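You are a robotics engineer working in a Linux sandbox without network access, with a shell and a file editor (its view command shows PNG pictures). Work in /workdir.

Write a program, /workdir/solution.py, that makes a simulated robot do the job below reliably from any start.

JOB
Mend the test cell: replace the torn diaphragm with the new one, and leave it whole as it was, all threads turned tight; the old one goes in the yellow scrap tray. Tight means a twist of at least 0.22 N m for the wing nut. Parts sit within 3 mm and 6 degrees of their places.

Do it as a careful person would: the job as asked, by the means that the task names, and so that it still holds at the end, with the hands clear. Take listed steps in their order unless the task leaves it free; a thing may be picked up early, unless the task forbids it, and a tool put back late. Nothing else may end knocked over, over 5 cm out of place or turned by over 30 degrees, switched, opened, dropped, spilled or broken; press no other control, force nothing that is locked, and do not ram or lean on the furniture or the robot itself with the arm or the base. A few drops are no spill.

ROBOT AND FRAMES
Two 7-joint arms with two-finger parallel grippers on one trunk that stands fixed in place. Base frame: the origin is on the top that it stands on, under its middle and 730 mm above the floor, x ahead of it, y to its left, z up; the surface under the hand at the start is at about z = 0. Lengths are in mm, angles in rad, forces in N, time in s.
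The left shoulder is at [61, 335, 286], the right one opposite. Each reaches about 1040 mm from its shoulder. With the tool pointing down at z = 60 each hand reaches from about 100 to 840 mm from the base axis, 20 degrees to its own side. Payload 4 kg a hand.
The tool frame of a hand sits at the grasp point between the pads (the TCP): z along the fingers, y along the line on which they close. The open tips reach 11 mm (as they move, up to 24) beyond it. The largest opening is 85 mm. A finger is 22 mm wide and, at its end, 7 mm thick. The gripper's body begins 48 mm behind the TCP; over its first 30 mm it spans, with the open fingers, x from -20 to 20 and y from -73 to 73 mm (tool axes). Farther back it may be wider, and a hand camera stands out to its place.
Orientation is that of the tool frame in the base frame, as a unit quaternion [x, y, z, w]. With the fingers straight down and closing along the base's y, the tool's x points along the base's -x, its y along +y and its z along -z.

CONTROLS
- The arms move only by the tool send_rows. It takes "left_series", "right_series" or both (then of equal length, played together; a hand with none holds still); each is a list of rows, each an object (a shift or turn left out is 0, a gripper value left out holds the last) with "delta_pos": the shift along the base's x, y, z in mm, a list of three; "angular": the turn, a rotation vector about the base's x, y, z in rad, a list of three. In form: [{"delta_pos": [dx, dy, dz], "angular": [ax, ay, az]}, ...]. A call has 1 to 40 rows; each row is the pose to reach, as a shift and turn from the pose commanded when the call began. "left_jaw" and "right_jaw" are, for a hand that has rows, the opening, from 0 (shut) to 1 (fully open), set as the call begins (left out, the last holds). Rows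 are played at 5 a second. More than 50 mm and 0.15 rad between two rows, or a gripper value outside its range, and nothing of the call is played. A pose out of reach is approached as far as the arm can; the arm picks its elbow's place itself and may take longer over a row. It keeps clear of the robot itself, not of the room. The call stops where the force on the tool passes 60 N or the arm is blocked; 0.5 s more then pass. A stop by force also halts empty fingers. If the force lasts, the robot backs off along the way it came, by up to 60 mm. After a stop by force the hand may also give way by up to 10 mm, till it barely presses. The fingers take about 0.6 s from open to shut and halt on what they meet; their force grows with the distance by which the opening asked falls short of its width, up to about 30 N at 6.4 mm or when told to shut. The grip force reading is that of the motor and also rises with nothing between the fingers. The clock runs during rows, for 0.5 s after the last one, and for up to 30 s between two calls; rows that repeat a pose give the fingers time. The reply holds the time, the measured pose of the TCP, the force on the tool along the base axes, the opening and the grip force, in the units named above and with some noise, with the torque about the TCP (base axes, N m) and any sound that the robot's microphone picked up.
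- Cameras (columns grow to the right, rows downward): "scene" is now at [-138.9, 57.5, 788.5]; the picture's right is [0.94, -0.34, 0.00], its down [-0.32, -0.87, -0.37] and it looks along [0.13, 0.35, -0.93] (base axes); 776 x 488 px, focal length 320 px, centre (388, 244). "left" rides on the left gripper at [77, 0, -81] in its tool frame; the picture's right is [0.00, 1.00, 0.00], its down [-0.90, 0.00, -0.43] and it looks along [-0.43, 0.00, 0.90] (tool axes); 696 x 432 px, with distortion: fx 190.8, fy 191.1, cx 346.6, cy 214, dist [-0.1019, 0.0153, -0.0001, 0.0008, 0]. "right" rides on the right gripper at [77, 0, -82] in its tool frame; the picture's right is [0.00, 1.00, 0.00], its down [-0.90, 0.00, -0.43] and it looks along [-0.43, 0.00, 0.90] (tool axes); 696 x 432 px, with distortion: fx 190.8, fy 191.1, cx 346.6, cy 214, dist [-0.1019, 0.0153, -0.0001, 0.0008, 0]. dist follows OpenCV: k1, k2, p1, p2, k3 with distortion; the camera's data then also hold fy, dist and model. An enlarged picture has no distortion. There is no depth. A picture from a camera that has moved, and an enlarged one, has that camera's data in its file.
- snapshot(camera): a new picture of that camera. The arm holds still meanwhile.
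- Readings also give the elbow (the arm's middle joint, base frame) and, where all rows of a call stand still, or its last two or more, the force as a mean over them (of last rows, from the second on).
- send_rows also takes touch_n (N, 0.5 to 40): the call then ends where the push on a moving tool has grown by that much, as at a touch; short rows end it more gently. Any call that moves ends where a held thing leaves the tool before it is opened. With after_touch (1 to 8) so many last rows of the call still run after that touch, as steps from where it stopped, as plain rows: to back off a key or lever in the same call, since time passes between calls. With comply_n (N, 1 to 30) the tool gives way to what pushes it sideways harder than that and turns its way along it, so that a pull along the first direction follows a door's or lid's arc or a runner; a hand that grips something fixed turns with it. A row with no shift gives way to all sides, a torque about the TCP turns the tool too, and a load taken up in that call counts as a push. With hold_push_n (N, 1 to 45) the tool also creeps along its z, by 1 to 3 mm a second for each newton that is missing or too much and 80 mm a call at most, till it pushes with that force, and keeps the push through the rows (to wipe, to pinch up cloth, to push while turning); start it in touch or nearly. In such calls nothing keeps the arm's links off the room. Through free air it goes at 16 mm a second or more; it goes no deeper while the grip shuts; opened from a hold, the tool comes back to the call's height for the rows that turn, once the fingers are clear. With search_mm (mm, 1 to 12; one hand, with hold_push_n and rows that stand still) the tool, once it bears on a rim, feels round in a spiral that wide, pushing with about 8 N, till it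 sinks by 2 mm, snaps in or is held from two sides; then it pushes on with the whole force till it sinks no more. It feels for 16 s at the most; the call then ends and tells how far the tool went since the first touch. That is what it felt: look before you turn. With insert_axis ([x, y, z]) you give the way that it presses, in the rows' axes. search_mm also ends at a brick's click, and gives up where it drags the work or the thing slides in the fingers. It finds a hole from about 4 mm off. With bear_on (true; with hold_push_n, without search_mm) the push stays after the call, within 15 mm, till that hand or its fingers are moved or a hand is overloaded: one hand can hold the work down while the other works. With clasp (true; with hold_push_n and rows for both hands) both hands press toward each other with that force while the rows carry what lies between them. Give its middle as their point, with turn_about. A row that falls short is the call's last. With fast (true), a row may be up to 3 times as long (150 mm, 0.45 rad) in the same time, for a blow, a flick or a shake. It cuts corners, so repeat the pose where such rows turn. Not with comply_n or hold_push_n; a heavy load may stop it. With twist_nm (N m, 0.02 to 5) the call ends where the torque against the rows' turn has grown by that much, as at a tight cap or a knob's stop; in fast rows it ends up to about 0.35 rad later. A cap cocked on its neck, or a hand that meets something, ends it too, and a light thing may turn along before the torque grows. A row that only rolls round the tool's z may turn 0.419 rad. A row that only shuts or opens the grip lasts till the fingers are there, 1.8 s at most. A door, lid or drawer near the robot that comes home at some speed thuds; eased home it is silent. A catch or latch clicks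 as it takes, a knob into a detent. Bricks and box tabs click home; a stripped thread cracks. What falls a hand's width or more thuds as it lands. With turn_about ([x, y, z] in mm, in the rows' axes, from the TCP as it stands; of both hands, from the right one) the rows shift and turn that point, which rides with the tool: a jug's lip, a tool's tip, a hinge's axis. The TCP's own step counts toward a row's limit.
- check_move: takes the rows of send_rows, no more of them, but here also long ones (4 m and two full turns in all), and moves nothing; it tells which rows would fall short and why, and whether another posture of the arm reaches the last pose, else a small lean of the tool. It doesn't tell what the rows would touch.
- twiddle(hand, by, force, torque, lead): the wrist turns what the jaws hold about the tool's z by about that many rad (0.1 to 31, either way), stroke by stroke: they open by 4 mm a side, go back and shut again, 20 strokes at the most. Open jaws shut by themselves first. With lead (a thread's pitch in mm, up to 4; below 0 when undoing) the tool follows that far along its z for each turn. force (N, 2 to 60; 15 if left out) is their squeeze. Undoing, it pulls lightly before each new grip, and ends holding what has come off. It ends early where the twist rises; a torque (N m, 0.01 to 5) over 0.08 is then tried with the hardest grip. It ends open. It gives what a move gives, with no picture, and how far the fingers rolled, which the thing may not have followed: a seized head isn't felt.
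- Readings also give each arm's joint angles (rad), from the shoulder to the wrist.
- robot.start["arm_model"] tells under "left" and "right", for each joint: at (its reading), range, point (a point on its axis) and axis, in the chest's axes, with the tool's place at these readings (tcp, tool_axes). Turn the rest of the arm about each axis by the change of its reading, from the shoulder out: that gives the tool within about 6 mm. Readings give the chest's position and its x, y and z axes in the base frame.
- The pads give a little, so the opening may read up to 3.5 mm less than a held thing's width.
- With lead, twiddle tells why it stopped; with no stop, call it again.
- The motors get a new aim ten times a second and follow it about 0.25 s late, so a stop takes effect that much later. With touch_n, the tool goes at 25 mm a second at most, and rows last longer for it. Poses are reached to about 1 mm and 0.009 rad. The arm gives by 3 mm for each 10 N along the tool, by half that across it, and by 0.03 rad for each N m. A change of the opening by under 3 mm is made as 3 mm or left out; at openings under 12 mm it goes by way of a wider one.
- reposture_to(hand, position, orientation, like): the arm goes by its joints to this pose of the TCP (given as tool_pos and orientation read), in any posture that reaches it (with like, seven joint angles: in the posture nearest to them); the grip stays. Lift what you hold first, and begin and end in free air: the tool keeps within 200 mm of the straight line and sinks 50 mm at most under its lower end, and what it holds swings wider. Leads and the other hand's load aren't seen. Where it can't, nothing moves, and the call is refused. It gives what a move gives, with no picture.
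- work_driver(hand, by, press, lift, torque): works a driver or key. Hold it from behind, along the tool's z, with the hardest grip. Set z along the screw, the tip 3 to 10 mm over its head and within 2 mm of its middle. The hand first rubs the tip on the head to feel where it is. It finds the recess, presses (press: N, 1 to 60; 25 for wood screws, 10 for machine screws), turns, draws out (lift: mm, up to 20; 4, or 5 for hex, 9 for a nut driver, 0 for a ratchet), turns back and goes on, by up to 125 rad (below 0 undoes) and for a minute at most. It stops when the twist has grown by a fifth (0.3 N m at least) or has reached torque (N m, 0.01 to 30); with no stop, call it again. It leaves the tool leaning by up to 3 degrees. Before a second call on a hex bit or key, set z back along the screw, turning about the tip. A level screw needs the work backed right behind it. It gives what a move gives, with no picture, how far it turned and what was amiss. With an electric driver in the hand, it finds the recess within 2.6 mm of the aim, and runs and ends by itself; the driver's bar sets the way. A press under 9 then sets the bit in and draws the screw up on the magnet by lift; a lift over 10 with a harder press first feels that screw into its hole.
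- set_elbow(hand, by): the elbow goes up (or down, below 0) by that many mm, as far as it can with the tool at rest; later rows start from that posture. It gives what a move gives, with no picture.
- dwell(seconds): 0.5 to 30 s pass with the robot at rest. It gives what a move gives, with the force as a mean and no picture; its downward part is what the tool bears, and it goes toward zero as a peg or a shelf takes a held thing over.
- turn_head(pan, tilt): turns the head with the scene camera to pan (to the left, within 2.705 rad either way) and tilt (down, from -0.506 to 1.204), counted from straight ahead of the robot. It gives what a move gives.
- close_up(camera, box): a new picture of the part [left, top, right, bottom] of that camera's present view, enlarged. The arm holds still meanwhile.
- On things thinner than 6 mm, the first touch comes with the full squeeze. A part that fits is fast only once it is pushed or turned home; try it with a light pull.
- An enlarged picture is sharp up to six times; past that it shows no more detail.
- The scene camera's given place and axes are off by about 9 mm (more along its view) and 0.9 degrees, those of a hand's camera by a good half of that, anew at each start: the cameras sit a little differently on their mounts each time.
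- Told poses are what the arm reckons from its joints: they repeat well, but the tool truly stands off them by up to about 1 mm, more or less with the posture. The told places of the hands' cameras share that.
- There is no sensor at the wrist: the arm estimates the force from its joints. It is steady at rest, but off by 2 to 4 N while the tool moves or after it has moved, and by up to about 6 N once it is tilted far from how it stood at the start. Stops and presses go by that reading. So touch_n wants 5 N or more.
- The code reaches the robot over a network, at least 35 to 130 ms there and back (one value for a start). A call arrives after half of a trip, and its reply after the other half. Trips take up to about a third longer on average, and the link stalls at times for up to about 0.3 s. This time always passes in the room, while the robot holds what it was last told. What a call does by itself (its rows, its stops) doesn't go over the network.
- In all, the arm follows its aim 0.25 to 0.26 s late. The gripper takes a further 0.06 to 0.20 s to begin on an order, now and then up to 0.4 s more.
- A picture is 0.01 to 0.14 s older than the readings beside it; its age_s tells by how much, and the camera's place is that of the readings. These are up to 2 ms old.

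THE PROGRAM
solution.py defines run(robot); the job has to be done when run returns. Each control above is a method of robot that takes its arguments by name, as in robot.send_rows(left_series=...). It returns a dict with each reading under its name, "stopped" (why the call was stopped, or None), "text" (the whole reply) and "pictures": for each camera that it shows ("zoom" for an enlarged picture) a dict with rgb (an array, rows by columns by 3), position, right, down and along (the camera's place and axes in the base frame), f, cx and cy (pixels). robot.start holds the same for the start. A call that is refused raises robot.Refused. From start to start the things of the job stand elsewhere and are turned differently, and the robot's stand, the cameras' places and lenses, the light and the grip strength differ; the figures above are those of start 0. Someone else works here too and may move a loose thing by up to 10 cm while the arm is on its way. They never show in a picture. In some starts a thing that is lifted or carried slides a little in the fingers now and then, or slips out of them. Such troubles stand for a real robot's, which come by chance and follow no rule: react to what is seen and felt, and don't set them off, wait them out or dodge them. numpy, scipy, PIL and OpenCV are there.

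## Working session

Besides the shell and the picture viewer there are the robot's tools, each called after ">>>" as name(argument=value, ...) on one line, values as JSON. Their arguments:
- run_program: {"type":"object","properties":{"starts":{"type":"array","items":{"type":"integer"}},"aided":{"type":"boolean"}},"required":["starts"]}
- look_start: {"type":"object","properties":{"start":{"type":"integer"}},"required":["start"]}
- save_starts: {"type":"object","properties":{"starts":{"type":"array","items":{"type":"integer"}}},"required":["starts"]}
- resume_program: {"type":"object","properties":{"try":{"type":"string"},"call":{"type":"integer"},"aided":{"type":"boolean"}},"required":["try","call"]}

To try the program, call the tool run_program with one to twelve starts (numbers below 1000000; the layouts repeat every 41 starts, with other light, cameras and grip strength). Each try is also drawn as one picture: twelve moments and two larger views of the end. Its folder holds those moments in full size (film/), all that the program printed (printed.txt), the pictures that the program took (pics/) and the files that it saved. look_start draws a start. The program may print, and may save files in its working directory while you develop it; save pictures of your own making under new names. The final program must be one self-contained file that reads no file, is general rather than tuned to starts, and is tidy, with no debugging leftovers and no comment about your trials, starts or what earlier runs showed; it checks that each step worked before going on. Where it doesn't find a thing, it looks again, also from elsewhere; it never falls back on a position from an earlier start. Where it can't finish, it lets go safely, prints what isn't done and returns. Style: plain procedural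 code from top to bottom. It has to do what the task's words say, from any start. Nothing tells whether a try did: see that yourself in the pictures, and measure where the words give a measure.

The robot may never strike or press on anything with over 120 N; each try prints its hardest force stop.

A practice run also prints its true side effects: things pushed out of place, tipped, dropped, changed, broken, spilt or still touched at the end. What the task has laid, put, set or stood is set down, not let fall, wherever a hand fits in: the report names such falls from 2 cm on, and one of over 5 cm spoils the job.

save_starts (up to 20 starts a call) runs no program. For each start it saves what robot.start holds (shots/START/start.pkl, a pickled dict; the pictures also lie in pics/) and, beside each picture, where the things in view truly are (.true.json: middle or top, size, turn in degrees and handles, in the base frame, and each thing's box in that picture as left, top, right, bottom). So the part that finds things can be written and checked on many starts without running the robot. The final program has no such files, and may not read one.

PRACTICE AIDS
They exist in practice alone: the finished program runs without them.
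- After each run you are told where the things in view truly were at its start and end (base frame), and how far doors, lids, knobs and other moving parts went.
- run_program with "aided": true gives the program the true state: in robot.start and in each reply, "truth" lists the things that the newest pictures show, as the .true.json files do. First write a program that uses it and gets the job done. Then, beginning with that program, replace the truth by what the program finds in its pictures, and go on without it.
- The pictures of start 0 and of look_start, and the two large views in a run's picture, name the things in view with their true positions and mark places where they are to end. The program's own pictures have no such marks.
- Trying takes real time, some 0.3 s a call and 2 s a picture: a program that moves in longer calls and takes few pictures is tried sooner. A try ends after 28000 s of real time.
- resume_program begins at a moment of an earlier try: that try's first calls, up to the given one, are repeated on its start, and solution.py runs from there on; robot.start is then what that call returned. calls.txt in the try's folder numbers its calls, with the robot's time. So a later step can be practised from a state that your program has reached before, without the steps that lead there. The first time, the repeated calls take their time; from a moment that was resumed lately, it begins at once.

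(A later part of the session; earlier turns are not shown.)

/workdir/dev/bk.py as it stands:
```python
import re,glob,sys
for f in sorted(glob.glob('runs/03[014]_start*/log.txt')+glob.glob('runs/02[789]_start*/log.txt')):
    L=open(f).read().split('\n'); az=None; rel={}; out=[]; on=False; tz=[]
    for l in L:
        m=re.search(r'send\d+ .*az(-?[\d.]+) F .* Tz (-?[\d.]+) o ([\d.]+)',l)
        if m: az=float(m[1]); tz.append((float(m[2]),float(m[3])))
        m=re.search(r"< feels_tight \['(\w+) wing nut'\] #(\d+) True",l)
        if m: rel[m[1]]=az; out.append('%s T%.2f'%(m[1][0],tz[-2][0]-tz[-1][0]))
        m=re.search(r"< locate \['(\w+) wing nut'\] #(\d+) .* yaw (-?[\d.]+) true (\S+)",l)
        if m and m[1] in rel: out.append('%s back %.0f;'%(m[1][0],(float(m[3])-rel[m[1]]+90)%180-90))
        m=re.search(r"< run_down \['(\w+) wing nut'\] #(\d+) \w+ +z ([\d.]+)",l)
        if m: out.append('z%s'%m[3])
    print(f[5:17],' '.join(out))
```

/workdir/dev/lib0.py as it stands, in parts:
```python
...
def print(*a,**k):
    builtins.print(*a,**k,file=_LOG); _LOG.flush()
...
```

```bash
cd /workdir; python3 dev/bk.py > /tmp/bk.txt; python3 - <<'PY'
import pickle,glob,re,numpy as np
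for l in open('/tmp/bk.txt'):
    d=l.split()[0].rstrip('/')
    if l.count('back')<3: continue
    fs=sorted(glob.glob('/workdir/runs/%s/v*_locate.pkl'%d))
    try: T=pickle.load(open(fs[-1],'rb')); 
    except Exception as x: print(d,x); continue
    c=T['state']['things']['cell']['pose']; out={}
    for f in fs[-3:]:
        for t in pickle.load(open(f,'rb'))['truth'] or []:
            if t['name']=='wing nut': out['f' if (np.linalg.inv(c)@np.r_[t['centre'],1])[0]<0 else 's']=t['foot_top_z']
            if t['name']=='cell cover': out['c']=t['foot_top_z']; out['xy']=(np.linalg.inv(c)@np.r_[t['centre'],1])[:2].round(1).tolist()
    z=re.findall(r'z(\d+\.\d+)',l); b=re.findall(r'back (-?\d+)',l)
    print(d,z[1:3],b,{k:out.get(k) for k in ('f','s','c','xy')})
PY
```

```text
027_start17 ['60.42', '60.87'] ['4', '5', '5'] {'f': [61.0, 89.0], 's': [61.0, 89.0], 'c': [53.0, 91.0], 'xy': [-0.9, 0.2]}
027_start20 ['60.40', '60.80'] ['6', '6', '5'] {'f': [61.0, 89.0], 's': [61.0, 89.0], 'c': [53.0, 91.0], 'xy': [0.0, 0.2]}
027_start27 ['60.44', '60.88'] ['7', '4', '6'] {'f': [61.0, 89.0], 's': [61.0, 89.0], 'c': [53.0, 91.0], 'xy': [-0.1, -1.0]}
027_start28 ['60.45', '60.81'] ['4', '5', '6'] {'f': [61.0, 89.0], 's': [61.0, 89.0], 'c': [53.0, 91.0], 'xy': [-0.4, -1.5]}
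027_start29 ['60.33', '60.98'] ['2', '3', '6'] {'f': [61.0, 89.0], 's': [61.0, 89.0], 'c': [53.0, 91.0], 'xy': [-0.1, 0.2]}
027_start31 ['60.46', '60.82'] ['2', '1', '7'] {'f': [61.0, 89.0], 's': [61.0, 89.0], 'c': [53.0, 91.0], 'xy': [-0.6, 1.3]}
027_start32 ['60.41', '60.90'] ['2', '3', '6'] {'f': [61.0, 89.0], 's': [61.0, 89.0], 'c': [53.0, 91.0], 'xy': [-1.2, -0.1]}
027_start33 ['60.47', '60.87'] ['2', '4', '6'] {'f': [61.0, 89.0], 's': [61.0, 89.0], 'c': [53.0, 91.0], 'xy': [0.3, 0.2]}
027_start34 ['60.46', '60.88'] ['2', '3', '6'] {'f': [61.0, 89.0], 's': [61.0, 89.0], 'c': [53.0, 91.0], 'xy': [-0.7, -0.2]}
027_start37 ['60.35', '60.96'] ['2', '4', '3'] {'f': [61.0, 89.0], 's': [61.0, 89.0], 'c': [53.0, 91.0], 'xy': [-1.3, 0.0]}
027_start38 ['60.46', '60.82'] ['2', '4', '6'] {'f': [61.0, 89.0], 's': [61.0, 89.0], 'c': [53.0, 91.0], 'xy': [-0.1, -0.5]}
028_start30 ['60.16', '60.78'] ['3', '23', '7'] {'f': [60.0, 89.0], 's': [61.0, 89.0], 'c': [52.0, 91.0], 'xy': [0.8, -0.1]}
028_start34 ['60.49', '60.88'] ['2', '2', '6'] {'f': [61.0, 89.0], 's': [61.0, 89.0], 'c': [53.0, 91.0], 'xy': [-0.1, -1.0]}
028_start40 ['60.45', '60.93'] ['2', '2', '4'] {'f': [61.0, 89.0], 's': [61.0, 89.0], 'c': [53.0, 91.0], 'xy': [-0.5, 0.0]}
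028_start41 ['60.36', '60.98'] ['2', '5', '6'] {'f': [61.0, 89.0], 's': [61.0, 89.0], 'c': [53.0, 91.0], 'xy': [0.0, -1.2]}
028_start46 ['60.24', '60.72'] ['8', '54', '11'] {'f': [61.0, 89.0], 's': [61.0, 89.0], 'c': [53.0, 91.0], 'xy': [-0.2, 1.0]}
028_start48 ['60.42', '60.86'] ['3', '3', '7'] {'f': [61.0, 89.0], 's': [61.0, 89.0], 'c': [53.0, 91.0], 'xy': [-0.0, 0.4]}
028_start50 ['60.41', '60.93'] ['1', '3', '6'] {'f': [61.0, 89.0], 's': [61.0, 89.0], 'c': [53.0, 91.0], 'xy': [0.5, -0.0]}
028_start52 ['59.93', '60.94'] ['7', '2', '4'] {'f': [61.0, 89.0], 's': [61.0, 89.0], 'c': [53.0, 91.0], 'xy': [0.2, 0.2]}
028_start57 ['60.44', '60.91'] ['3', '5', '8'] {'f': [61.0, 89.0], 's': [61.0, 89.0], 'c': [53.0, 91.0], 'xy': [0.1, 0.6]}
028_start77 ['60.14', '60.98'] ['4', '4', '2'] {'f': [61.0, 89.0], 's': [61.0, 89.0], 'c': [53.0, 91.0], 'xy': [0.3, 0.0]}
029_start42 ['60.10', '60.94'] ['13', '4', '23'] {'f': [60.0, 89.0], 's': [61.0, 89.0], 'c': [52.0, 91.0], 'xy': [0.7, 0.8]}
029_start43 ['60.39', '60.94'] ['2', '4', '6'] {'f': [61.0, 89.0], 's': [61.0, 89.0], 'c': [53.0, 91.0], 'xy': [-0.9, -1.4]}
029_start44 ['60.36', '60.96'] ['2', '5', '5'] {'f': [61.0, 89.0], 's': [61.0, 89.0], 'c': [53.0, 91.0], 'xy': [-0.8, -0.5]}
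029_start45 ['60.17', '60.98'] ['3', '5', '5'] {'f': [61.0, 89.0], 's': [61.0, 89.0], 'c': [53.0, 91.0], 'xy': [-0.7, 0.1]}
029_start47 ['60.34', '60.91'] ['2', '3', '6'] {'f': [61.0, 89.0], 's': [61.0, 89.0], 'c': [53.0, 91.0], 'xy': [-0.2, -0.8]}
029_start49 ['60.48', '60.89'] ['2', '4', '5'] {'f': [61.0, 89.0], 's': [61.0, 89.0], 'c': [53.0, 91.0], 'xy': [-0.0, -0.2]}
029_start51 ['60.36', '60.92'] ['2', '2', '2'] {'f': [61.0, 89.0], 's': [61.0, 89.0], 'c': [53.0, 91.0], 'xy': [-0.2, -0.1]}
029_start53 ['60.45', '60.93'] ['3', '4', '6'] {'f': [61.0, 89.0], 's': [61.0, 89.0], 'c': [53.0, 91.0], 'xy': [-1.3, -0.2]}
029_start54 ['60.16', '60.97'] ['24', '15', '55', '45', '38'] {'f': [60.0, 89.0], 's': [61.0, 89.0], 'c': [52.0, 91.0], 'xy': [0.0, 1.4]}
029_start55 ['60.36', '60.80'] ['3', '6', '6'] {'f': [61.0, 89.0], 's': [61.0, 89.0], 'c': [53.0, 91.0], 'xy': [-1.2, -0.7]}
029_start56 ['60.02', '60.77'] ['5', '8', '6'] {'f': [61.0, 89.0], 's': [61.0, 89.0], 'c': [53.0, 91.0], 'xy': [0.1, 0.5]}
029_start58 ['60.47', '60.84'] ['2', '5', '4'] {'f': [61.0, 89.0], 's': [61.0, 89.0], 'c': [53.0, 91.0], 'xy': [-0.1, -0.6]}
030_start59 ['60.46', '60.88'] ['3', '4', '6'] {'f': [61.0, 89.0], 's': [61.0, 89.0], 'c': [53.0, 91.0], 'xy': [1.5, -0.6]}
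030_start60 ['60.39', '60.95'] ['2', '4', '7'] {'f': [61.0, 89.0], 's': [61.0, 89.0], 'c': [53.0, 91.0], 'xy': [-0.5, 1.0]}
030_start61 ['60.35', '60.90'] ['2', '4', '5'] {'f': [61.0, 89.0], 's': [61.0, 89.0], 'c': [53.0, 91.0], 'xy': [-1.1, -0.5]}
030_start62 ['60.44', '60.94'] ['2', '4', '6'] {'f': [61.0, 89.0], 's': [61.0, 89.0], 'c': [53.0, 91.0], 'xy': [-0.7, -0.1]}
030_start63 ['60.19', '60.87'] ['2', '5', '6'] {'f': [61.0, 89.0], 's': [61.0, 89.0], 'c': [53.0, 91.0], 'xy': [-0.4, 0.3]}
030_start64 ['60.27', '60.85'] ['2', '5', '6'] {'f': [61.0, 89.0], 's': [61.0, 89.0], 'c': [53.0, 91.0], 'xy': [1.0, 0.2]}
030_start65 ['60.05', '60.96'] ['4', '2', '4'] {'f': [61.0, 89.0], 's': [61.0, 89.0], 'c': [53.0, 91.0], 'xy': [0.8, 0.3]}
030_start66 ['60.50', '60.82'] ['2', '2', '7'] {'f': [61.0, 89.0], 's': [61.0, 89.0], 'c': [53.0, 91.0], 'xy': [-1.5, -0.5]}
030_start69 ['60.43', '60.84'] ['2', '2', '6'] {'f': [61.0, 89.0], 's': [61.0, 89.0], 'c': [53.0, 91.0], 'xy': [-0.3, 0.0]}
030_start80 ['60.49', '60.86'] ['3', '3', '6'] {'f': [61.0, 89.0], 's': [61.0, 89.0], 'c': [53.0, 91.0], 'xy': [0.5, -0.1]}
030_start82 ['60.34', '60.98'] ['2', '6', '6'] {'f': [61.0, 89.0], 's': [61.0, 89.0], 'c': [53.0, 91.0], 'xy': [0.1, 0.7]}
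031_start68 ['60.38', '60.92'] ['2', '3', '6'] {'f': [61.0, 89.0], 's': [61.0, 89.0], 'c': [53.0, 91.0], 'xy': [-0.8, 0.2]}
031_start70 ['60.34', '60.97'] ['3', '3', '6'] {'f': [61.0, 89.0], 's': [61.0, 89.0], 'c': [53.0, 91.0], 'xy': [0.3, -0.9]}
031_start71 ['60.27', '60.94'] ['2', '6', '4'] {'f': [60.0, 89.0], 's': [61.0, 89.0], 'c': [52.0, 91.0], 'xy': [-1.1, 1.1]}
031_start72 ['60.48', '60.85'] ['2', '4', '7'] {'f': [61.0, 89.0], 's': [61.0, 89.0], 'c': [53.0, 91.0], 'xy': [1.3, 0.1]}
031_start73 ['60.44', '60.87'] ['3', '4', '7'] {'f': [61.0, 89.0], 's': [61.0, 89.0], 'c': [53.0, 91.0], 'xy': [2.0, 0.1]}
031_start74 ['60.41', '60.87'] ['2', '2', '6'] {'f': [61.0, 89.0], 's': [61.0, 89.0], 'c': [53.0, 91.0], 'xy': [0.2, -0.8]}
031_start75 ['60.45', '60.91'] ['1', '6', '7'] {'f': [61.0, 89.0], 's': [61.0, 89.0], 'c': [53.0, 91.0], 'xy': [-0.9, -2.0]}
031_start76 ['60.11', '60.89'] ['3', '59', '6'] {'f': [61.0, 89.0], 's': [61.0, 89.0], 'c': [53.0, 91.0], 'xy': [-0.3, -0.2]}
031_start78 ['60.39', '60.88'] ['2', '3', '6'] {'f': [61.0, 89.0], 's': [61.0, 89.0], 'c': [53.0, 91.0], 'xy': [0.9, -0.1]}
031_start81 ['60.52', '60.82'] ['2', '3', '7'] {'f': [61.0, 89.0], 's': [61.0, 89.0], 'c': [53.0, 91.0], 'xy': [-0.6, 0.3]}
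031_start83 ['60.15', '60.98'] ['2', '2', '2'] {'f': [61.0, 89.0], 's': [61.0, 89.0], 'c': [53.0, 91.0], 'xy': [0.9, 0.2]}
034_start103 ['60.42', '60.87'] ['3', '5', '6'] {'f': [61.0, 89.0], 's': [61.0, 89.0], 'c': [53.0, 91.0], 'xy': [0.7, 0.6]}
034_start105 ['60.45', '60.97'] ['1', '4', '6'] {'f': [61.0, 89.0], 's': [61.0, 89.0], 'c': [53.0, 91.0], 'xy': [-0.0, -0.2]}
034_start106 ['59.97', '60.98'] ['2', '2', '5'] {'f': [60.0, 89.0], 's': [61.0, 89.0], 'c': [52.0, 91.0], 'xy': [-0.9, -0.8]}
034_start107 ['60.41', '60.89'] ['2', '4', '6'] {'f': [61.0, 89.0], 's': [61.0, 89.0], 'c': [53.0, 91.0], 'xy': [0.5, -0.3]}
034_start110 ['60.46', '60.88'] ['3', '4', '6'] {'f': [61.0, 89.0], 's': [61.0, 89.0], 'c': [53.0, 91.0], 'xy': [0.1, 0.2]}
034_start112 ['60.42', '60.88'] ['3', '5', '6'] {'f': [61.0, 89.0], 's': [61.0, 89.0], 'c': [53.0, 91.0], 'xy': [0.2, -1.1]}
034_start113 ['60.47', '60.85'] ['2', '4', '6'] {'f': [61.0, 89.0], 's': [61.0, 89.0], 'c': [53.0, 91.0], 'xy': [-0.2, 0.5]}
034_start114 ['60.50', '60.86'] ['2', '0', '2'] {'f': [61.0, 89.0], 's': [61.0, 89.0], 'c': [53.0, 91.0], 'xy': [-1.3, 0.2]}
034_start115 ['60.48', '60.86'] ['2', '4', '7'] {'f': [61.0, 89.0], 's': [61.0, 89.0], 'c': [53.0, 91.0], 'xy': [-0.3, -0.3]}
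034_start95 ['60.04', '60.92'] ['7', '2', '6'] {'f': [61.0, 89.0], 's': [61.0, 89.0], 'c': [53.0, 91.0], 'xy': [1.0, -0.3]}
```

```bash
cd /workdir; ls; ls dev src; cat src/k_job.py; cat src/j_nuts.py
```

```text
dev
pics
runs
shots
solution.py
src
src_016
src_019
src_022
src_024
src_027
src_028
src_030
src_031
start0
tab.py
dev:
al.py
al2.py
bk.py
build.sh
cal.py
cal2.py
col.py
debug.py
dq.py
e1.py
e2.py
e3.py
e4.py
e5.py
e6.py
e7.py
e8.py
e9.py
el.py
ev.sh
fin.py
fits.sh
g1.py
g2.py
g3.py
g4.py
g5.py
g6.py
g7.py
g8.py
g9.py
harness.py
lg.sh
lib0.py
lim.py
mk.sh
mock.py
mont.py
mp.py
off.py
probe1.py
q.py
reach.pkl
rep.py
res.py
sag.py
solution_clean_031.py
solution_clean_039.py
st.py
st1.py
st2.py
sumchk.py
t17.py
t18.py
t19.py
t20.py
t21.py
tw.py
vis0.py
vw.py
zs.py

src:
a_head.py
b_shapes.py
c_parts.py
d_vision.py
e_scene.py
f_arm.py
g_survey.py
h_plan.py
i_handle.py
j_nuts.py
k_job.py
# ----------------------------------------------------------------- the job

def open_cell(job):
    job["strokes"] = {name: plan_stroke(job, name) for name in NUTS}
    allot_parking(job)
    for name in NUTS:
        unscrew(job, name)
        carry(job, name, parking)
    for name in STACK:
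        carry(job, name, parking)


def scrap_torn(job):
    things = job["things"]
    for _ in range(3):
        carry(job, "torn diaphragm", in_tray)
        tray_has_moved(job)
        x, y, _ = apply(inverse(things["tray"]["pose"]), things["torn diaphragm"]["pose"][:3, 3])
        if abs(x) < 60 and abs(y) < 50:
            return
    raise Trouble("the torn diaphragm doesn't lie in the tray")


def fit_new(job):
    carry(job, "new diaphragm", seat)


def close_cell(job):
    for name in reversed(STACK):
        carry(job, name, seat)


def tighten_nuts(job):
    """Runs one nut just home, so that the cover stays level, tightens the other, and then goes over both."""
    one, other = reversed(NUTS)
    for name, height in ((one, PARTS[one]["seat"]), (other, 0.0)):
        start_thread(job, name)
        run_down(job, name, height)
    for name in (one, other):
        reach_nut(job, name)
        run_down(job, name)
        if not locate(job, name, 3):
            raise Trouble(f"the {name} doesn't sit on the cover")


def clear_away(job):
    """Sets down what is still held, lets go and lifts the hand away."""
    park_held(job)
    while job["held"] and stance_now(job)[2] > 25 and not press_down(job, 20, 8):
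        pass
    job["held"] = None
    send(job, STILL * 3, reading(job, "opening") + 20)
    rise(job, 220)


def run(robot):
    start = robot.start
    job = {"robot": robot, "readings": dict(start), "hand": "right", "mount": np.eye(4), "things": {},
           "held": None, "lots": {},
           "bases": {hand: np.array([*start["arm_model"][hand]["point"][0][:2], 0.0]) for hand in SIDES}}
    steps = [("find the things", survey), ("open the cell", open_cell),
             ("put the torn diaphragm in the tray", scrap_torn), ("fit the new diaphragm", fit_new),
             ("put the cell together", close_cell), ("tighten the wing nuts", tighten_nuts)]
    try:
        while steps:
            steps[0][1](job)
            steps.pop(0)
        print("The test cell is mended and the torn diaphragm lies in the tray.")
    except (Trouble, robot.Refused) as trouble:
        print(f"Stopped: {trouble}. Not done: {'; '.join(what for what, _ in steps)}.")
    try:
        clear_away(job)
    except (Trouble, robot.Refused) as trouble:
        print(f"The hand could not be cleared away: {trouble}.")
# ----------------------------------------------------------- the wing nuts

STUD_TIP = 68.0
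ROLL_OPENING = 48
PRIED = 8.65
AMPLE_TWIST = 0.36


def plan_stroke(job, name):
    """The middle of half a turn of azimuths that the hand can roll through over a nut's stud, with some to spare."""
    place = apply(seat_of(job, name), PARTS[name]["grip"] * UP)
    maps, points = skyline(job, name), hand_points(ROLL_OPENING)
    for spare, turn in itertools.product((0.3, 0.1), sorted(range(-120, 50, 8), key=lambda degrees: abs(degrees + 24))):
        middle = np.r_[place, arm_bearing(job, place) + SIDES[job["hand"]] * turn * DEG, 0]
        over = at_height(middle, CLEAR)
        ends = middle + (0, 0, 13, QUARTER + spare, 0), middle - (0, 0, 0, QUARTER + 0.22, 0)
        way = [over, middle, *ends, middle, over]
        if passable(job, maps, points, way) and reachable(job, way):
            return middle[3]
    raise Trouble(f"the hand can't turn the {name}")


def grip_wings(job, name, azimuth):
    """Rolls the open jaws to an azimuth round a nut on its stud and shuts them; tells whether they hold its wings."""
    goal = grip_stance(job, name, azimuth, 0)
    if reading(job, "opening") < ROLL_OPENING - 4:
        send(job, STILL * 2, ROLL_OPENING)
    send(job, rolling_rows(azimuth - stance_now(job)[3]))
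    keep_elbow_up(job)
    if not (arrived(job, goal, 1.8) or glide(job, goal) or glide(job, goal)):
        raise Trouble(f"the hand can't roll over the {name}")
    send(job, STILL * 2, 0)
    return 5 < reading(job, "opening") < 10


def leave_stud(job, name):
    """Rolls the hand to the middle of its stroke and lifts it."""
    if not job["held"]:
        send(job, STILL * 2, ROLL_OPENING)
    stance = np.r_[stance_now(job)[:3], job["strokes"][name], 0]
    rise(job, stance[2] + 8 * bool(job["held"]))
    send(job, rolling_rows(stance[3] - stance_now(job)[3]))
    rise(job, hover(job, name, stance)[2])


def reach_nut(job, name):
    """Looks how a nut stands on its stud and grips its wings."""
    thing, middle = job["things"][name], job["strokes"][name]
    if not on_cell(job, stance_now(job)):
        over_cell(job, name)
    for turn in (0, -0.6, 0.6, 0):
        stance = grip_stance(job, name, middle, 0)
        over = hover(job, name, stance)
        if travel(job, over + (0, 0, 0, turn, 0), ROLL_OPENING) and locate(job, name, 3):
            thing["pose"][:2, 3] = stance[:2]
            if (arrived(job, over) or glide(job, over)) and feel_down(job, stance, (30, 20, 0)):
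                if grip_wings(job, name, middle + wrap(yaw_of(thing["pose"]) - middle, TURN / 2)):
                    return
            leave_stud(job, name)
    raise Trouble(f"the {name} can't be gripped on its stud")


def regrip(job, name, roll):
    """Lets a nut's wings go and takes them again half a turn from there."""
    if not grip_wings(job, name, stance_now(job)[3] + roll):
        leave_stud(job, name)
        reach_nut(job, name)


def turn_nut(job, name, angle, sink=0.0, **options):
    """Rolls the gripped nut along its thread; tells whether the roll was stopped."""
    thing, before = job["things"][name], stance_now(job)[3]
    stopped = send(job, rolling_rows(angle, PITCH * angle / TURN - sink), **options)
    turned = stance_now(job)[3] - before
    thing["pose"] = standing(thing["pose"][:3, 3] + PITCH * turned / TURN * UP, before + turned)
    return stopped or abs(turned - angle) > 0.1


def comes_off(job):
    """Pulls lightly on the gripped nut; tells whether it follows, and else takes the pull back."""
    before = stance_now(job)[2]
    send(job, straight_rows(5 * UP))
    if stance_now(job)[2] > before + 1.3:
        return True
    send(job, straight_rows(-5 * UP))
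    return False


def unscrew(job, name):
    """Turns a nut off its stud and lifts it."""
    reach_nut(job, name)
    thing = job["things"][name]
    for _ in range(24):
        turn_nut(job, name, max(job["strokes"][name] + QUARTER - stance_now(job)[3], 0.05))
        in_hand = inverse(tool_pose(job)) @ thing["pose"]
        if thing["pose"][2, 3] > STUD_TIP - 2.5 and reading(job, "opening") > 5 and comes_off(job):
            thing["pose"] = tool_pose(job) @ in_hand
            note_grip(job, name)
            leave_stud(job, name)
            return
        regrip(job, name, -TURN / 2)
    raise Trouble(f"the {name} doesn't come off")


def on_stud(job, name):
    pose = shifted(seat_of(job, name), (STUD_TIP - PARTS[name]["seat"]) * UP)
    return [{"pose": pose, "entry": 1, "slack": SNUG, "azimuths": [job["strokes"][name]]}]


def start_thread(job, name):
    """Sets a nut on its stud and turns it till a pull shows that the thread has taken."""
    for _ in range(6):
        if (job["held"] or pick(job, name, on_stud)) and bring(job, name, on_stud):
            held, job["held"] = job["held"], None
            job["things"][name]["pose"] = on_stud(job, name)[0]["pose"]
            turn_nut(job, name, -QUARTER, sink=1.0, twist_nm=0.5)
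            if not comes_off(job):
                return
            job["held"] = held
            leave_stud(job, name)
        park_held(job)
    raise Trouble(f"the {name} doesn't take the thread")


def feels_tight(job, name):
    """Turns the gripped nut on in small steps while the twist grows; tells whether it then was ample.

    The twist is what the reading drops by as the jaws let go."""
    for _ in range(8):
        twist = reading(job, "ft_torque")[2]
        if twist > 0.6 or reading(job, "opening") > PRIED:
            send(job, STILL * 3, ROLL_OPENING)
            if twist - reading(job, "ft_torque")[2] > AMPLE_TWIST:
                return True
            regrip(job, name, 0)
        if stance_now(job)[3] < job["strokes"][name] - QUARTER - 0.1:
            break
        turn_nut(job, name, -0.1)
    return False


def run_down(job, name, height=0.0):
    """Turns the gripped nut down till it is tight or its foot is at a height, and lets it go."""
    thing, low = job["things"][name], job["strokes"][name] - QUARTER
    for _ in range(36):
        angle = (height - thing["pose"][2, 3]) / PITCH * TURN
        if angle > -0.1:
            break
        if stance_now(job)[3] < low + 0.08:
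            regrip(job, name, TURN / 2)
        stopped = turn_nut(job, name, max(low - stance_now(job)[3], angle), twist_nm=0.45)
        if (stopped or reading(job, "opening") > PRIED) and feels_tight(job, name):
            break
    else:
        raise Trouble(f"the {name} doesn't come tight")
    leave_stud(job, name)
    if thing["pose"][2, 3] > PARTS[name]["seat"] + 2.2:
        raise Trouble(f"the {name} binds before it is home")
```

```bash
cd /workdir; cat dev/build.sh; cat dev/debug.py; cat dev/bk.py; cat dev/mock.py
```

```text
#!/bin/bash
# build.sh [debug [extra.py]]
cd /workdir
python3 - "$@" <<'PY'
import glob,sys
s="\n\n\n".join(open(f).read().strip("\n") for f in sorted(glob.glob("src/[a-z]_*.py")))+"\n"
if len(sys.argv)>1: s+=open("dev/debug.py").read()
for x in sys.argv[2:]: s+=open(x).read()
open("solution.py","w").write(s)
PY
python3 -c "import ast;ast.parse(open('/workdir/solution.py').read())"; wc -l solution.py


# ======================= development wrapper =======================
import builtins, pickle, traceback, time as _time
np.set_printoptions(precision=2, suppress=True, linewidth=200)
_L = open("log.txt", "w"); _S = {"n": 0, "depth": 0, "job": None, "checks": 0, "view": None, "q": [], "limit": 10 ** 9}
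def log(*a):
    builtins.print(" " * _S["depth"], *a, file=_L); _L.flush()
def print(*a):
    builtins.print(*a); log("PRINT", *a)
def _safe(f):
    def g(*a):
        try: return f(*a)
        except Exception: log("DEBUGERR", traceback.format_exc()[-400:])
    return g
_TN = {"first wing nut": "wing nut", "second wing nut": "wing nut", "cover": "cell cover", "tray": "scrap tray"}
@_safe
def _logcall(name, k, r):
    job = _S["job"]; h = job["hand"] if job else "right"
    if name == "check_move":
        _S["checks"] += 1
        if "fall short" in r["text"] and job:
            rr = k[h + "_series"][-1]; tp = tool_pose(job)
            y = Rotation.from_rotvec(rr["angular"]).as_matrix() @ tp[:3, :3]
            log("  #%d CHK" % _S["n"], len(k[h + "_series"]), tp[:3, 3] + rr["delta_pos"], "az%.0f lean%.0f" % ((bearing(y[:, 1]) / DEG + 270) % 360 - 180, math.acos(-y[2, 2] * .99999) / DEG), r["text"].replace("\n", " ")[:260])
    elif name in ("send_rows", "set_elbow", "reposture_to"):
        extra = [l for l in r["text"].split("\n") if not l.startswith(("left", "right", "chest", "head", "time", "hardest", "stops so"))]
        extra += ["SHORT " + l[:150] for l in r["text"].split("\n") if l.startswith(("left", "right")) and "short" in l]
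        y = Rotation.from_quat(r[h + "_orientation"]).as_matrix()
        log("  #%d %s t%.0f" % (_S["n"], name[:4] + str(len(k.get(h + "_series", []))), r["time"]), np.array(r[h + "_tool_pos"]), "az%.1f" % ((bearing(y[:, 1]) / DEG + 270) % 360 - 180),
            "F", r[h + "_wrist_force"], "Tz", r[h + "_ft_torque"][2], "o", r[h + "_opening"], "e%.0f j3 %.2f j7 %.2f" % (r[h + "_elbow"][2], r[h + "_joint angles"][2], r[h + "_joint angles"][6]),
            {a: b for a, b in k.items() if a in ("touch_n", "twist_nm")} or "", " ".join(extra)[:190])
    if "truth" in r and r.get("pictures") and job:
        _S["truth"] = r["truth"]
        seen = _S.setdefault("seen", {})
        for t in r["truth"]:
            if "centre" not in t or "tilt" not in t: continue
            old = seen.setdefault(t["name"], [])
            if not any(np.linalg.norm(np.subtract(t["centre"], o["centre"])) < 4 and abs(t["tilt"] - o["tilt"]) < 3 for o in old):
                if (old and np.linalg.norm(np.subtract(t["centre"], reading(job, "tool_pos"))) > 45) or t["tilt"] > 2:
                    log("  #%d TRUTH" % _S["n"], t["name"], t["centre"], "yaw", t["yaw"], "tilt", t["tilt"])
                old.append(t)
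class _Robot:
    def __init__(s, r): s.r = r; s.start = r.start; s.Refused = r.Refused
    def __getattr__(s, name):
        def f(**k):
            _S["n"] += 1
            if _S["n"] > _S["limit"]: raise Trouble("call limit of the test")
            try: r = getattr(s.r, name)(**k)
            except s.r.Refused as x:
                log("#%d REFUSED" % _S["n"], name, x); raise
            _logcall(name, k, r)
            return r
        return f
def _truth(job, name, pose):
    out = []
    for t in _S.get("truth") or []:
        if t["name"] == _TN.get(name, name):
            sol = job["things"][name]["solids"]
            c = apply(pose, max(s["corners"][:, 2].max() for s in sol) / 2 * UP)
            d = c - np.array(t["centre"])
            out.append((float(np.linalg.norm(d)), "err %s yaw %.1f true %s tilt %s/%.1f" % (d, yaw_of(pose) / DEG, t.get("yaw"), t.get("tilt"), tilt_of(pose) / DEG)))
    return min(out)[1] if out else ""
def _state(job):
    return {k: v for k, v in job.items() if k not in ("robot", "readings", "lens", "places", "ground", "bare", "lots")} | {"readings": {k: v for k, v in job["readings"].items() if k not in ("pictures", "arm_model")}}
_QUIET = ("measure_twist", "strays", "locate", "measure_sag", "tray_has_moved", "plan_taking", "plan_stroke", "comes_off", "note_grip")
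@_safe
def _before(name, job, label):
    if name in ("carry", "unscrew", "start_thread", "reach_nut", "clear_away"):
        pickle.dump(_state(job) | {"truth": _S.get("truth")}, open("s%04d_%s.pkl" % (_S["n"], name), "wb"))
    if name not in _QUIET: log(">", name, label, "#%d" % _S["n"])
@_safe
def _after(name, job, a, r, label, c0, t0):
    more = ""
    if name == "locate":
        pose = job["things"][a[0]]["pose"]
        more = "q %s at %s %s" % (_S["q"], pose[:3, 3], _truth(job, a[0], pose))
    if name == "measure_sag":
        more = "%s in hand %s %s" % (job["held"]["name"], job["held"]["pose"][:3, 3], _truth(job, job["held"]["name"], tool_pose(job) @ job["held"]["pose"]))
    if name == "note_grip": more = "in hand %s n%d" % (job["held"]["pose"][:3, 3], len(job["held"]["edges"][0]))
    if name == "tray_has_moved": more = str(job["things"]["tray"]["pose"][:3, 3])
    if name == "lower_onto" and job["held"]: more = "off goal %s" % (job["things"][job["held"]["name"]]["pose"][:3, 3] - a[0]["pose"][:3, 3])
    if name in ("locate", "measure_sag", "note_grip"):
        v = dict(_S["view"], slopes={}); v["rgb"] = cv2.imencode(".jpg", np.ascontiguousarray(v["rgb"]), [1, 95])[1]
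        pickle.dump({"view": v, "state": _state(job), "truth": _S.get("truth"), "args": a if name != "measure_sag" else ()}, open("v%04d_%s.pkl" % (_S["n"], name), "wb"))
    if name == "cell_seen_from_above": more = "q %s" % _S["q"]
    if name in ("survey", "allot_parking"):
        pickle.dump({k: job[k] for k in ("lens", "places", "ground", "bare", "lots")}, open("maps.pkl", "wb"))
    if name == "allot_parking": more = str({n: (l["pose"][:2, 3].round(), round(l["lean"] / DEG)) for n, l in job["lots"].items()}) + " MISSING " + str([n for n in ORDER[:7] if n not in job["lots"]])
    if name == "strays": more = str([p[:2, 3].round() for p in r])
    if name == "survey":
        more = str({n: (job["things"][n]["pose"][:3, 3], round(yaw_of(job["things"][n]["pose"]) / DEG, 1)) for n in ("cell", "tray", "new diaphragm")}) + str(job["mount"][:3, 3])
    if name == "run_down": more = "z %.2f" % job["things"][a[0]]["pose"][2, 3]
    show = (r[0], r[2]) if name == "plan_taking" and r else np.round(r, 3) if isinstance(r, (float, np.floating)) else (r["pose"][:3, 3] if isinstance(r, dict) else r if isinstance(r, (bool, np.bool_)) else r is not None)
    if True:
        log("<", name, label, "#%d" % _S["n"], show, more, "checks %d cpu %.1f" % (_S["checks"] - c0, _time.process_time() - t0))
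def _trace(name):
    f = globals()[name]
    def g(job, *a, **k):
        _S["job"] = job
        label = [x for x in a if isinstance(x, str)] + [x.__name__ for x in a if callable(x)]
        c0, t0 = _S["checks"], _time.process_time(); _S["q"] = []
        _before(name, job, label)
        _S["depth"] += 1
        try: r = f(job, *a, **k)
        finally: _S["depth"] -= 1
        _after(name, job, a, r, label, c0, t0)
        return r
    globals()[name] = g
for _n in ("survey cell_seen_from_above measure_cell carry pick bring release lower_onto locate measure_sag measure_twist note_grip tray_has_moved over_cell plan_taking unscrew plan_stroke "
           "allot_parking strays reach_nut comes_off start_thread run_down feels_tight clear_away").split(): _trace(_n)
_take_view = take_view
def take_view(*a):
    _S["view"] = _take_view(*a); return _S["view"]
_refine = refine
def refine(*a, **k):
    r = _refine(*a, **k); _S["q"].append(round(r[1], 2)); return r
_calibrate = calibrate
def calibrate(*a):
    r = _calibrate(*a); log("residual", r[2], len(a[0])); return r
_run = run
def run(robot):
    try: _run(_Robot(robot))
    except Exception:
        log(traceback.format_exc()); builtins.print("CRASH, see log")
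import re,glob,sys
for f in sorted(glob.glob('runs/03[014]_start*/log.txt')+glob.glob('runs/02[789]_start*/log.txt')):
    L=open(f).read().split('\n'); az=None; rel={}; out=[]; on=False; tz=[]
    for l in L:
        m=re.search(r'send\d+ .*az(-?[\d.]+) F .* Tz (-?[\d.]+) o ([\d.]+)',l)
        if m: az=float(m[1]); tz.append((float(m[2]),float(m[3])))
        m=re.search(r"< feels_tight \['(\w+) wing nut'\] #(\d+) True",l)
        if m: rel[m[1]]=az; out.append('%s T%.2f'%(m[1][0],tz[-2][0]-tz[-1][0]))
        m=re.search(r"< locate \['(\w+) wing nut'\] #(\d+) .* yaw (-?[\d.]+) true (\S+)",l)
        if m and m[1] in rel: out.append('%s back %.0f;'%(m[1][0],(float(m[3])-rel[m[1]]+90)%180-90))
        m=re.search(r"< run_down \['(\w+) wing nut'\] #(\d+) \w+ +z ([\d.]+)",l)
        if m: out.append('z%s'%m[3])
    print(f[5:17],' '.join(out))
# runs the built (debug) solution against a crude robot, to catch Python errors
import sys,os,time,glob,pickle
os.makedirs('/tmp/mk',exist_ok=True); os.chdir('/tmp/mk')
exec(compile(open('/workdir/solution.py').read(),'solution.py','exec'))
import builtins
class Mock:
    class Refused(Exception): pass
    def __init__(s,st): s.start=st; s.T=None; s.o=85; s.az=0; s.n=0; s.c=0; s.rows=0; s.j3=0
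    def rep(s,stop=None):
        j7=s.az-bearing(s.T[:3,3]-(60,-330,0))
        return {'right_tool_pos':s.T[:3,3].tolist(),'right_orientation':Rotation.from_matrix(s.T[:3,:3]).as_quat().tolist(),'right_opening':s.o,'right_joint angles':[0,0,s.j3-.27*(j7+.61),0,0,0,j7],'right_elbow':[0,0,600],'right_ft_torque':[0,0,1*(s.o<20)],'right_wrist_force':[0,0,0],'stopped':stop,'text':'','time':0}
    def reposture_to(s,**k): s.j3=-.65; return s.rep()
    def snapshot(s,camera): return dict(s.rep(),pictures={'right':s.pic(LENS['rgb'],LENS['focal'][0],LENS['centre'],LENS['dist'])})
    def close_up(s,camera,box): return dict(s.rep(),pictures={'zoom':s.pic(np.random.randint(90,110,(432,432,3)).astype(np.uint8),190*432/(box[2]-box[0]),(216,216),None)})
    def pic(s,rgb,f,c,dist):
        P=s.T@LENS['pose']; return dict(rgb=rgb,right=P[:3,0],down=P[:3,1],along=P[:3,2],position=P[:3,3],f=f,cx=c[0],cy=c[1],dist=dist)
    def send_rows(s,right_series,right_jaw=None,**k):
        assert 0<len(right_series)<=40; s.n+=1; s.rows+=len(right_series)
        last=(np.zeros(3),np.zeros(3))
        for r in right_series:
            now=(np.array(r['delta_pos']),np.array(r.get('angular',[0,0,0.]))); da=now[1]-last[1]
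            assert np.linalg.norm(now[0]-last[0])<=50 and (np.linalg.norm(da)<=.15 or (np.linalg.norm(da[:2])<1e-6 and abs(da[2])<.419)),(now,last); last=now
        r=right_series[-1]; a=np.array(r.get('angular',[0,0,0.])); s.T=s.T.copy()
        s.T[:3,:3]=Rotation.from_rotvec(a).as_matrix()@s.T[:3,:3]; s.T[:3,3]+=r['delta_pos']; s.az+=a[2]
        if right_jaw is not None: s.o=max(right_jaw*85,JOB['things'][cur[0]]['width'] if right_jaw==0 else 0)
        if JOB['held'] and k=={} and RNG.random()<SLIP: s.o=0
        if k.get('touch_n') in(6,10,14): s.T[2,3]+=6; return s.rep('t')
        if k.get('twist_nm') and JOB['things'][cur[0]]['pose'][2,3]<61.3: return s.rep('t')
        return s.rep()
    def check_move(s,right_series):
        assert len(right_series)<=40; s.c+=1
        for r in right_series:
            T=s.T.copy(); T[:3,:3]=Rotation.from_rotvec(r['angular']).as_matrix()@T[:3,:3]; T[:3,3]+=r['delta_pos']; p=apply(T,-155*UP)
            if not 230<apart(apply(T,-310*UP),(60,-330))<720 or apart(p,(61,335))<135 or p[0]<-135: return {'right hand would fall short':1,'text':'fall short'}
        return {'text':''}
cur=[None]; RNG=np.random.default_rng(1); SLIP=float(os.environ.get('SLIP',0)); MISS=float(os.environ.get('MISS',0))
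_loc=locate
def locate(job,name,reach=9,fallen=False):
    cur[0]=name; p=job['things'][name]['pose']
    if os.environ.get('REAL'): _loc(job,name,reach,fallen); job['things'][name]['pose']=p
    return RNG.random()>MISS
def comes_off(job): return JOB['things'][cur[0]]['pose'][2,3]>68.1
def tray_has_moved(job): return False
for s in sys.argv[1:]:
    d='/workdir/runs/019_start'+s; t0=time.time()
    J=pickle.load(open(sorted(glob.glob(d+'/s*.pkl'))[0],'rb')); J.update(pickle.load(open(d+'/maps.pkl','rb'))); LENS=J['lens']
    for n,t in J['things'].items():
        if n in PARTS: J['things'][n]=dict(PARTS[n],pose=t['pose'])
    R=Mock(pickle.load(open(f'/workdir/shots/{s}/start.pkl','rb'))); c=J['things']['cell']['pose'][:3,3]
    R.az=bearing(c-(60,-330,0))-.6; R.T=tool_at(np.r_[c[:2],240,R.az,0])
    def survey(job):
        global JOB; JOB=job; job.update({k:J[k] for k in ('things','places','ground','bare','lens','mount')}); job['readings'].update(R.rep()); _S['job']=job
    run(R)
    builtins.print(s,R.n,R.c,R.rows,round(time.time()-t0,1))
```

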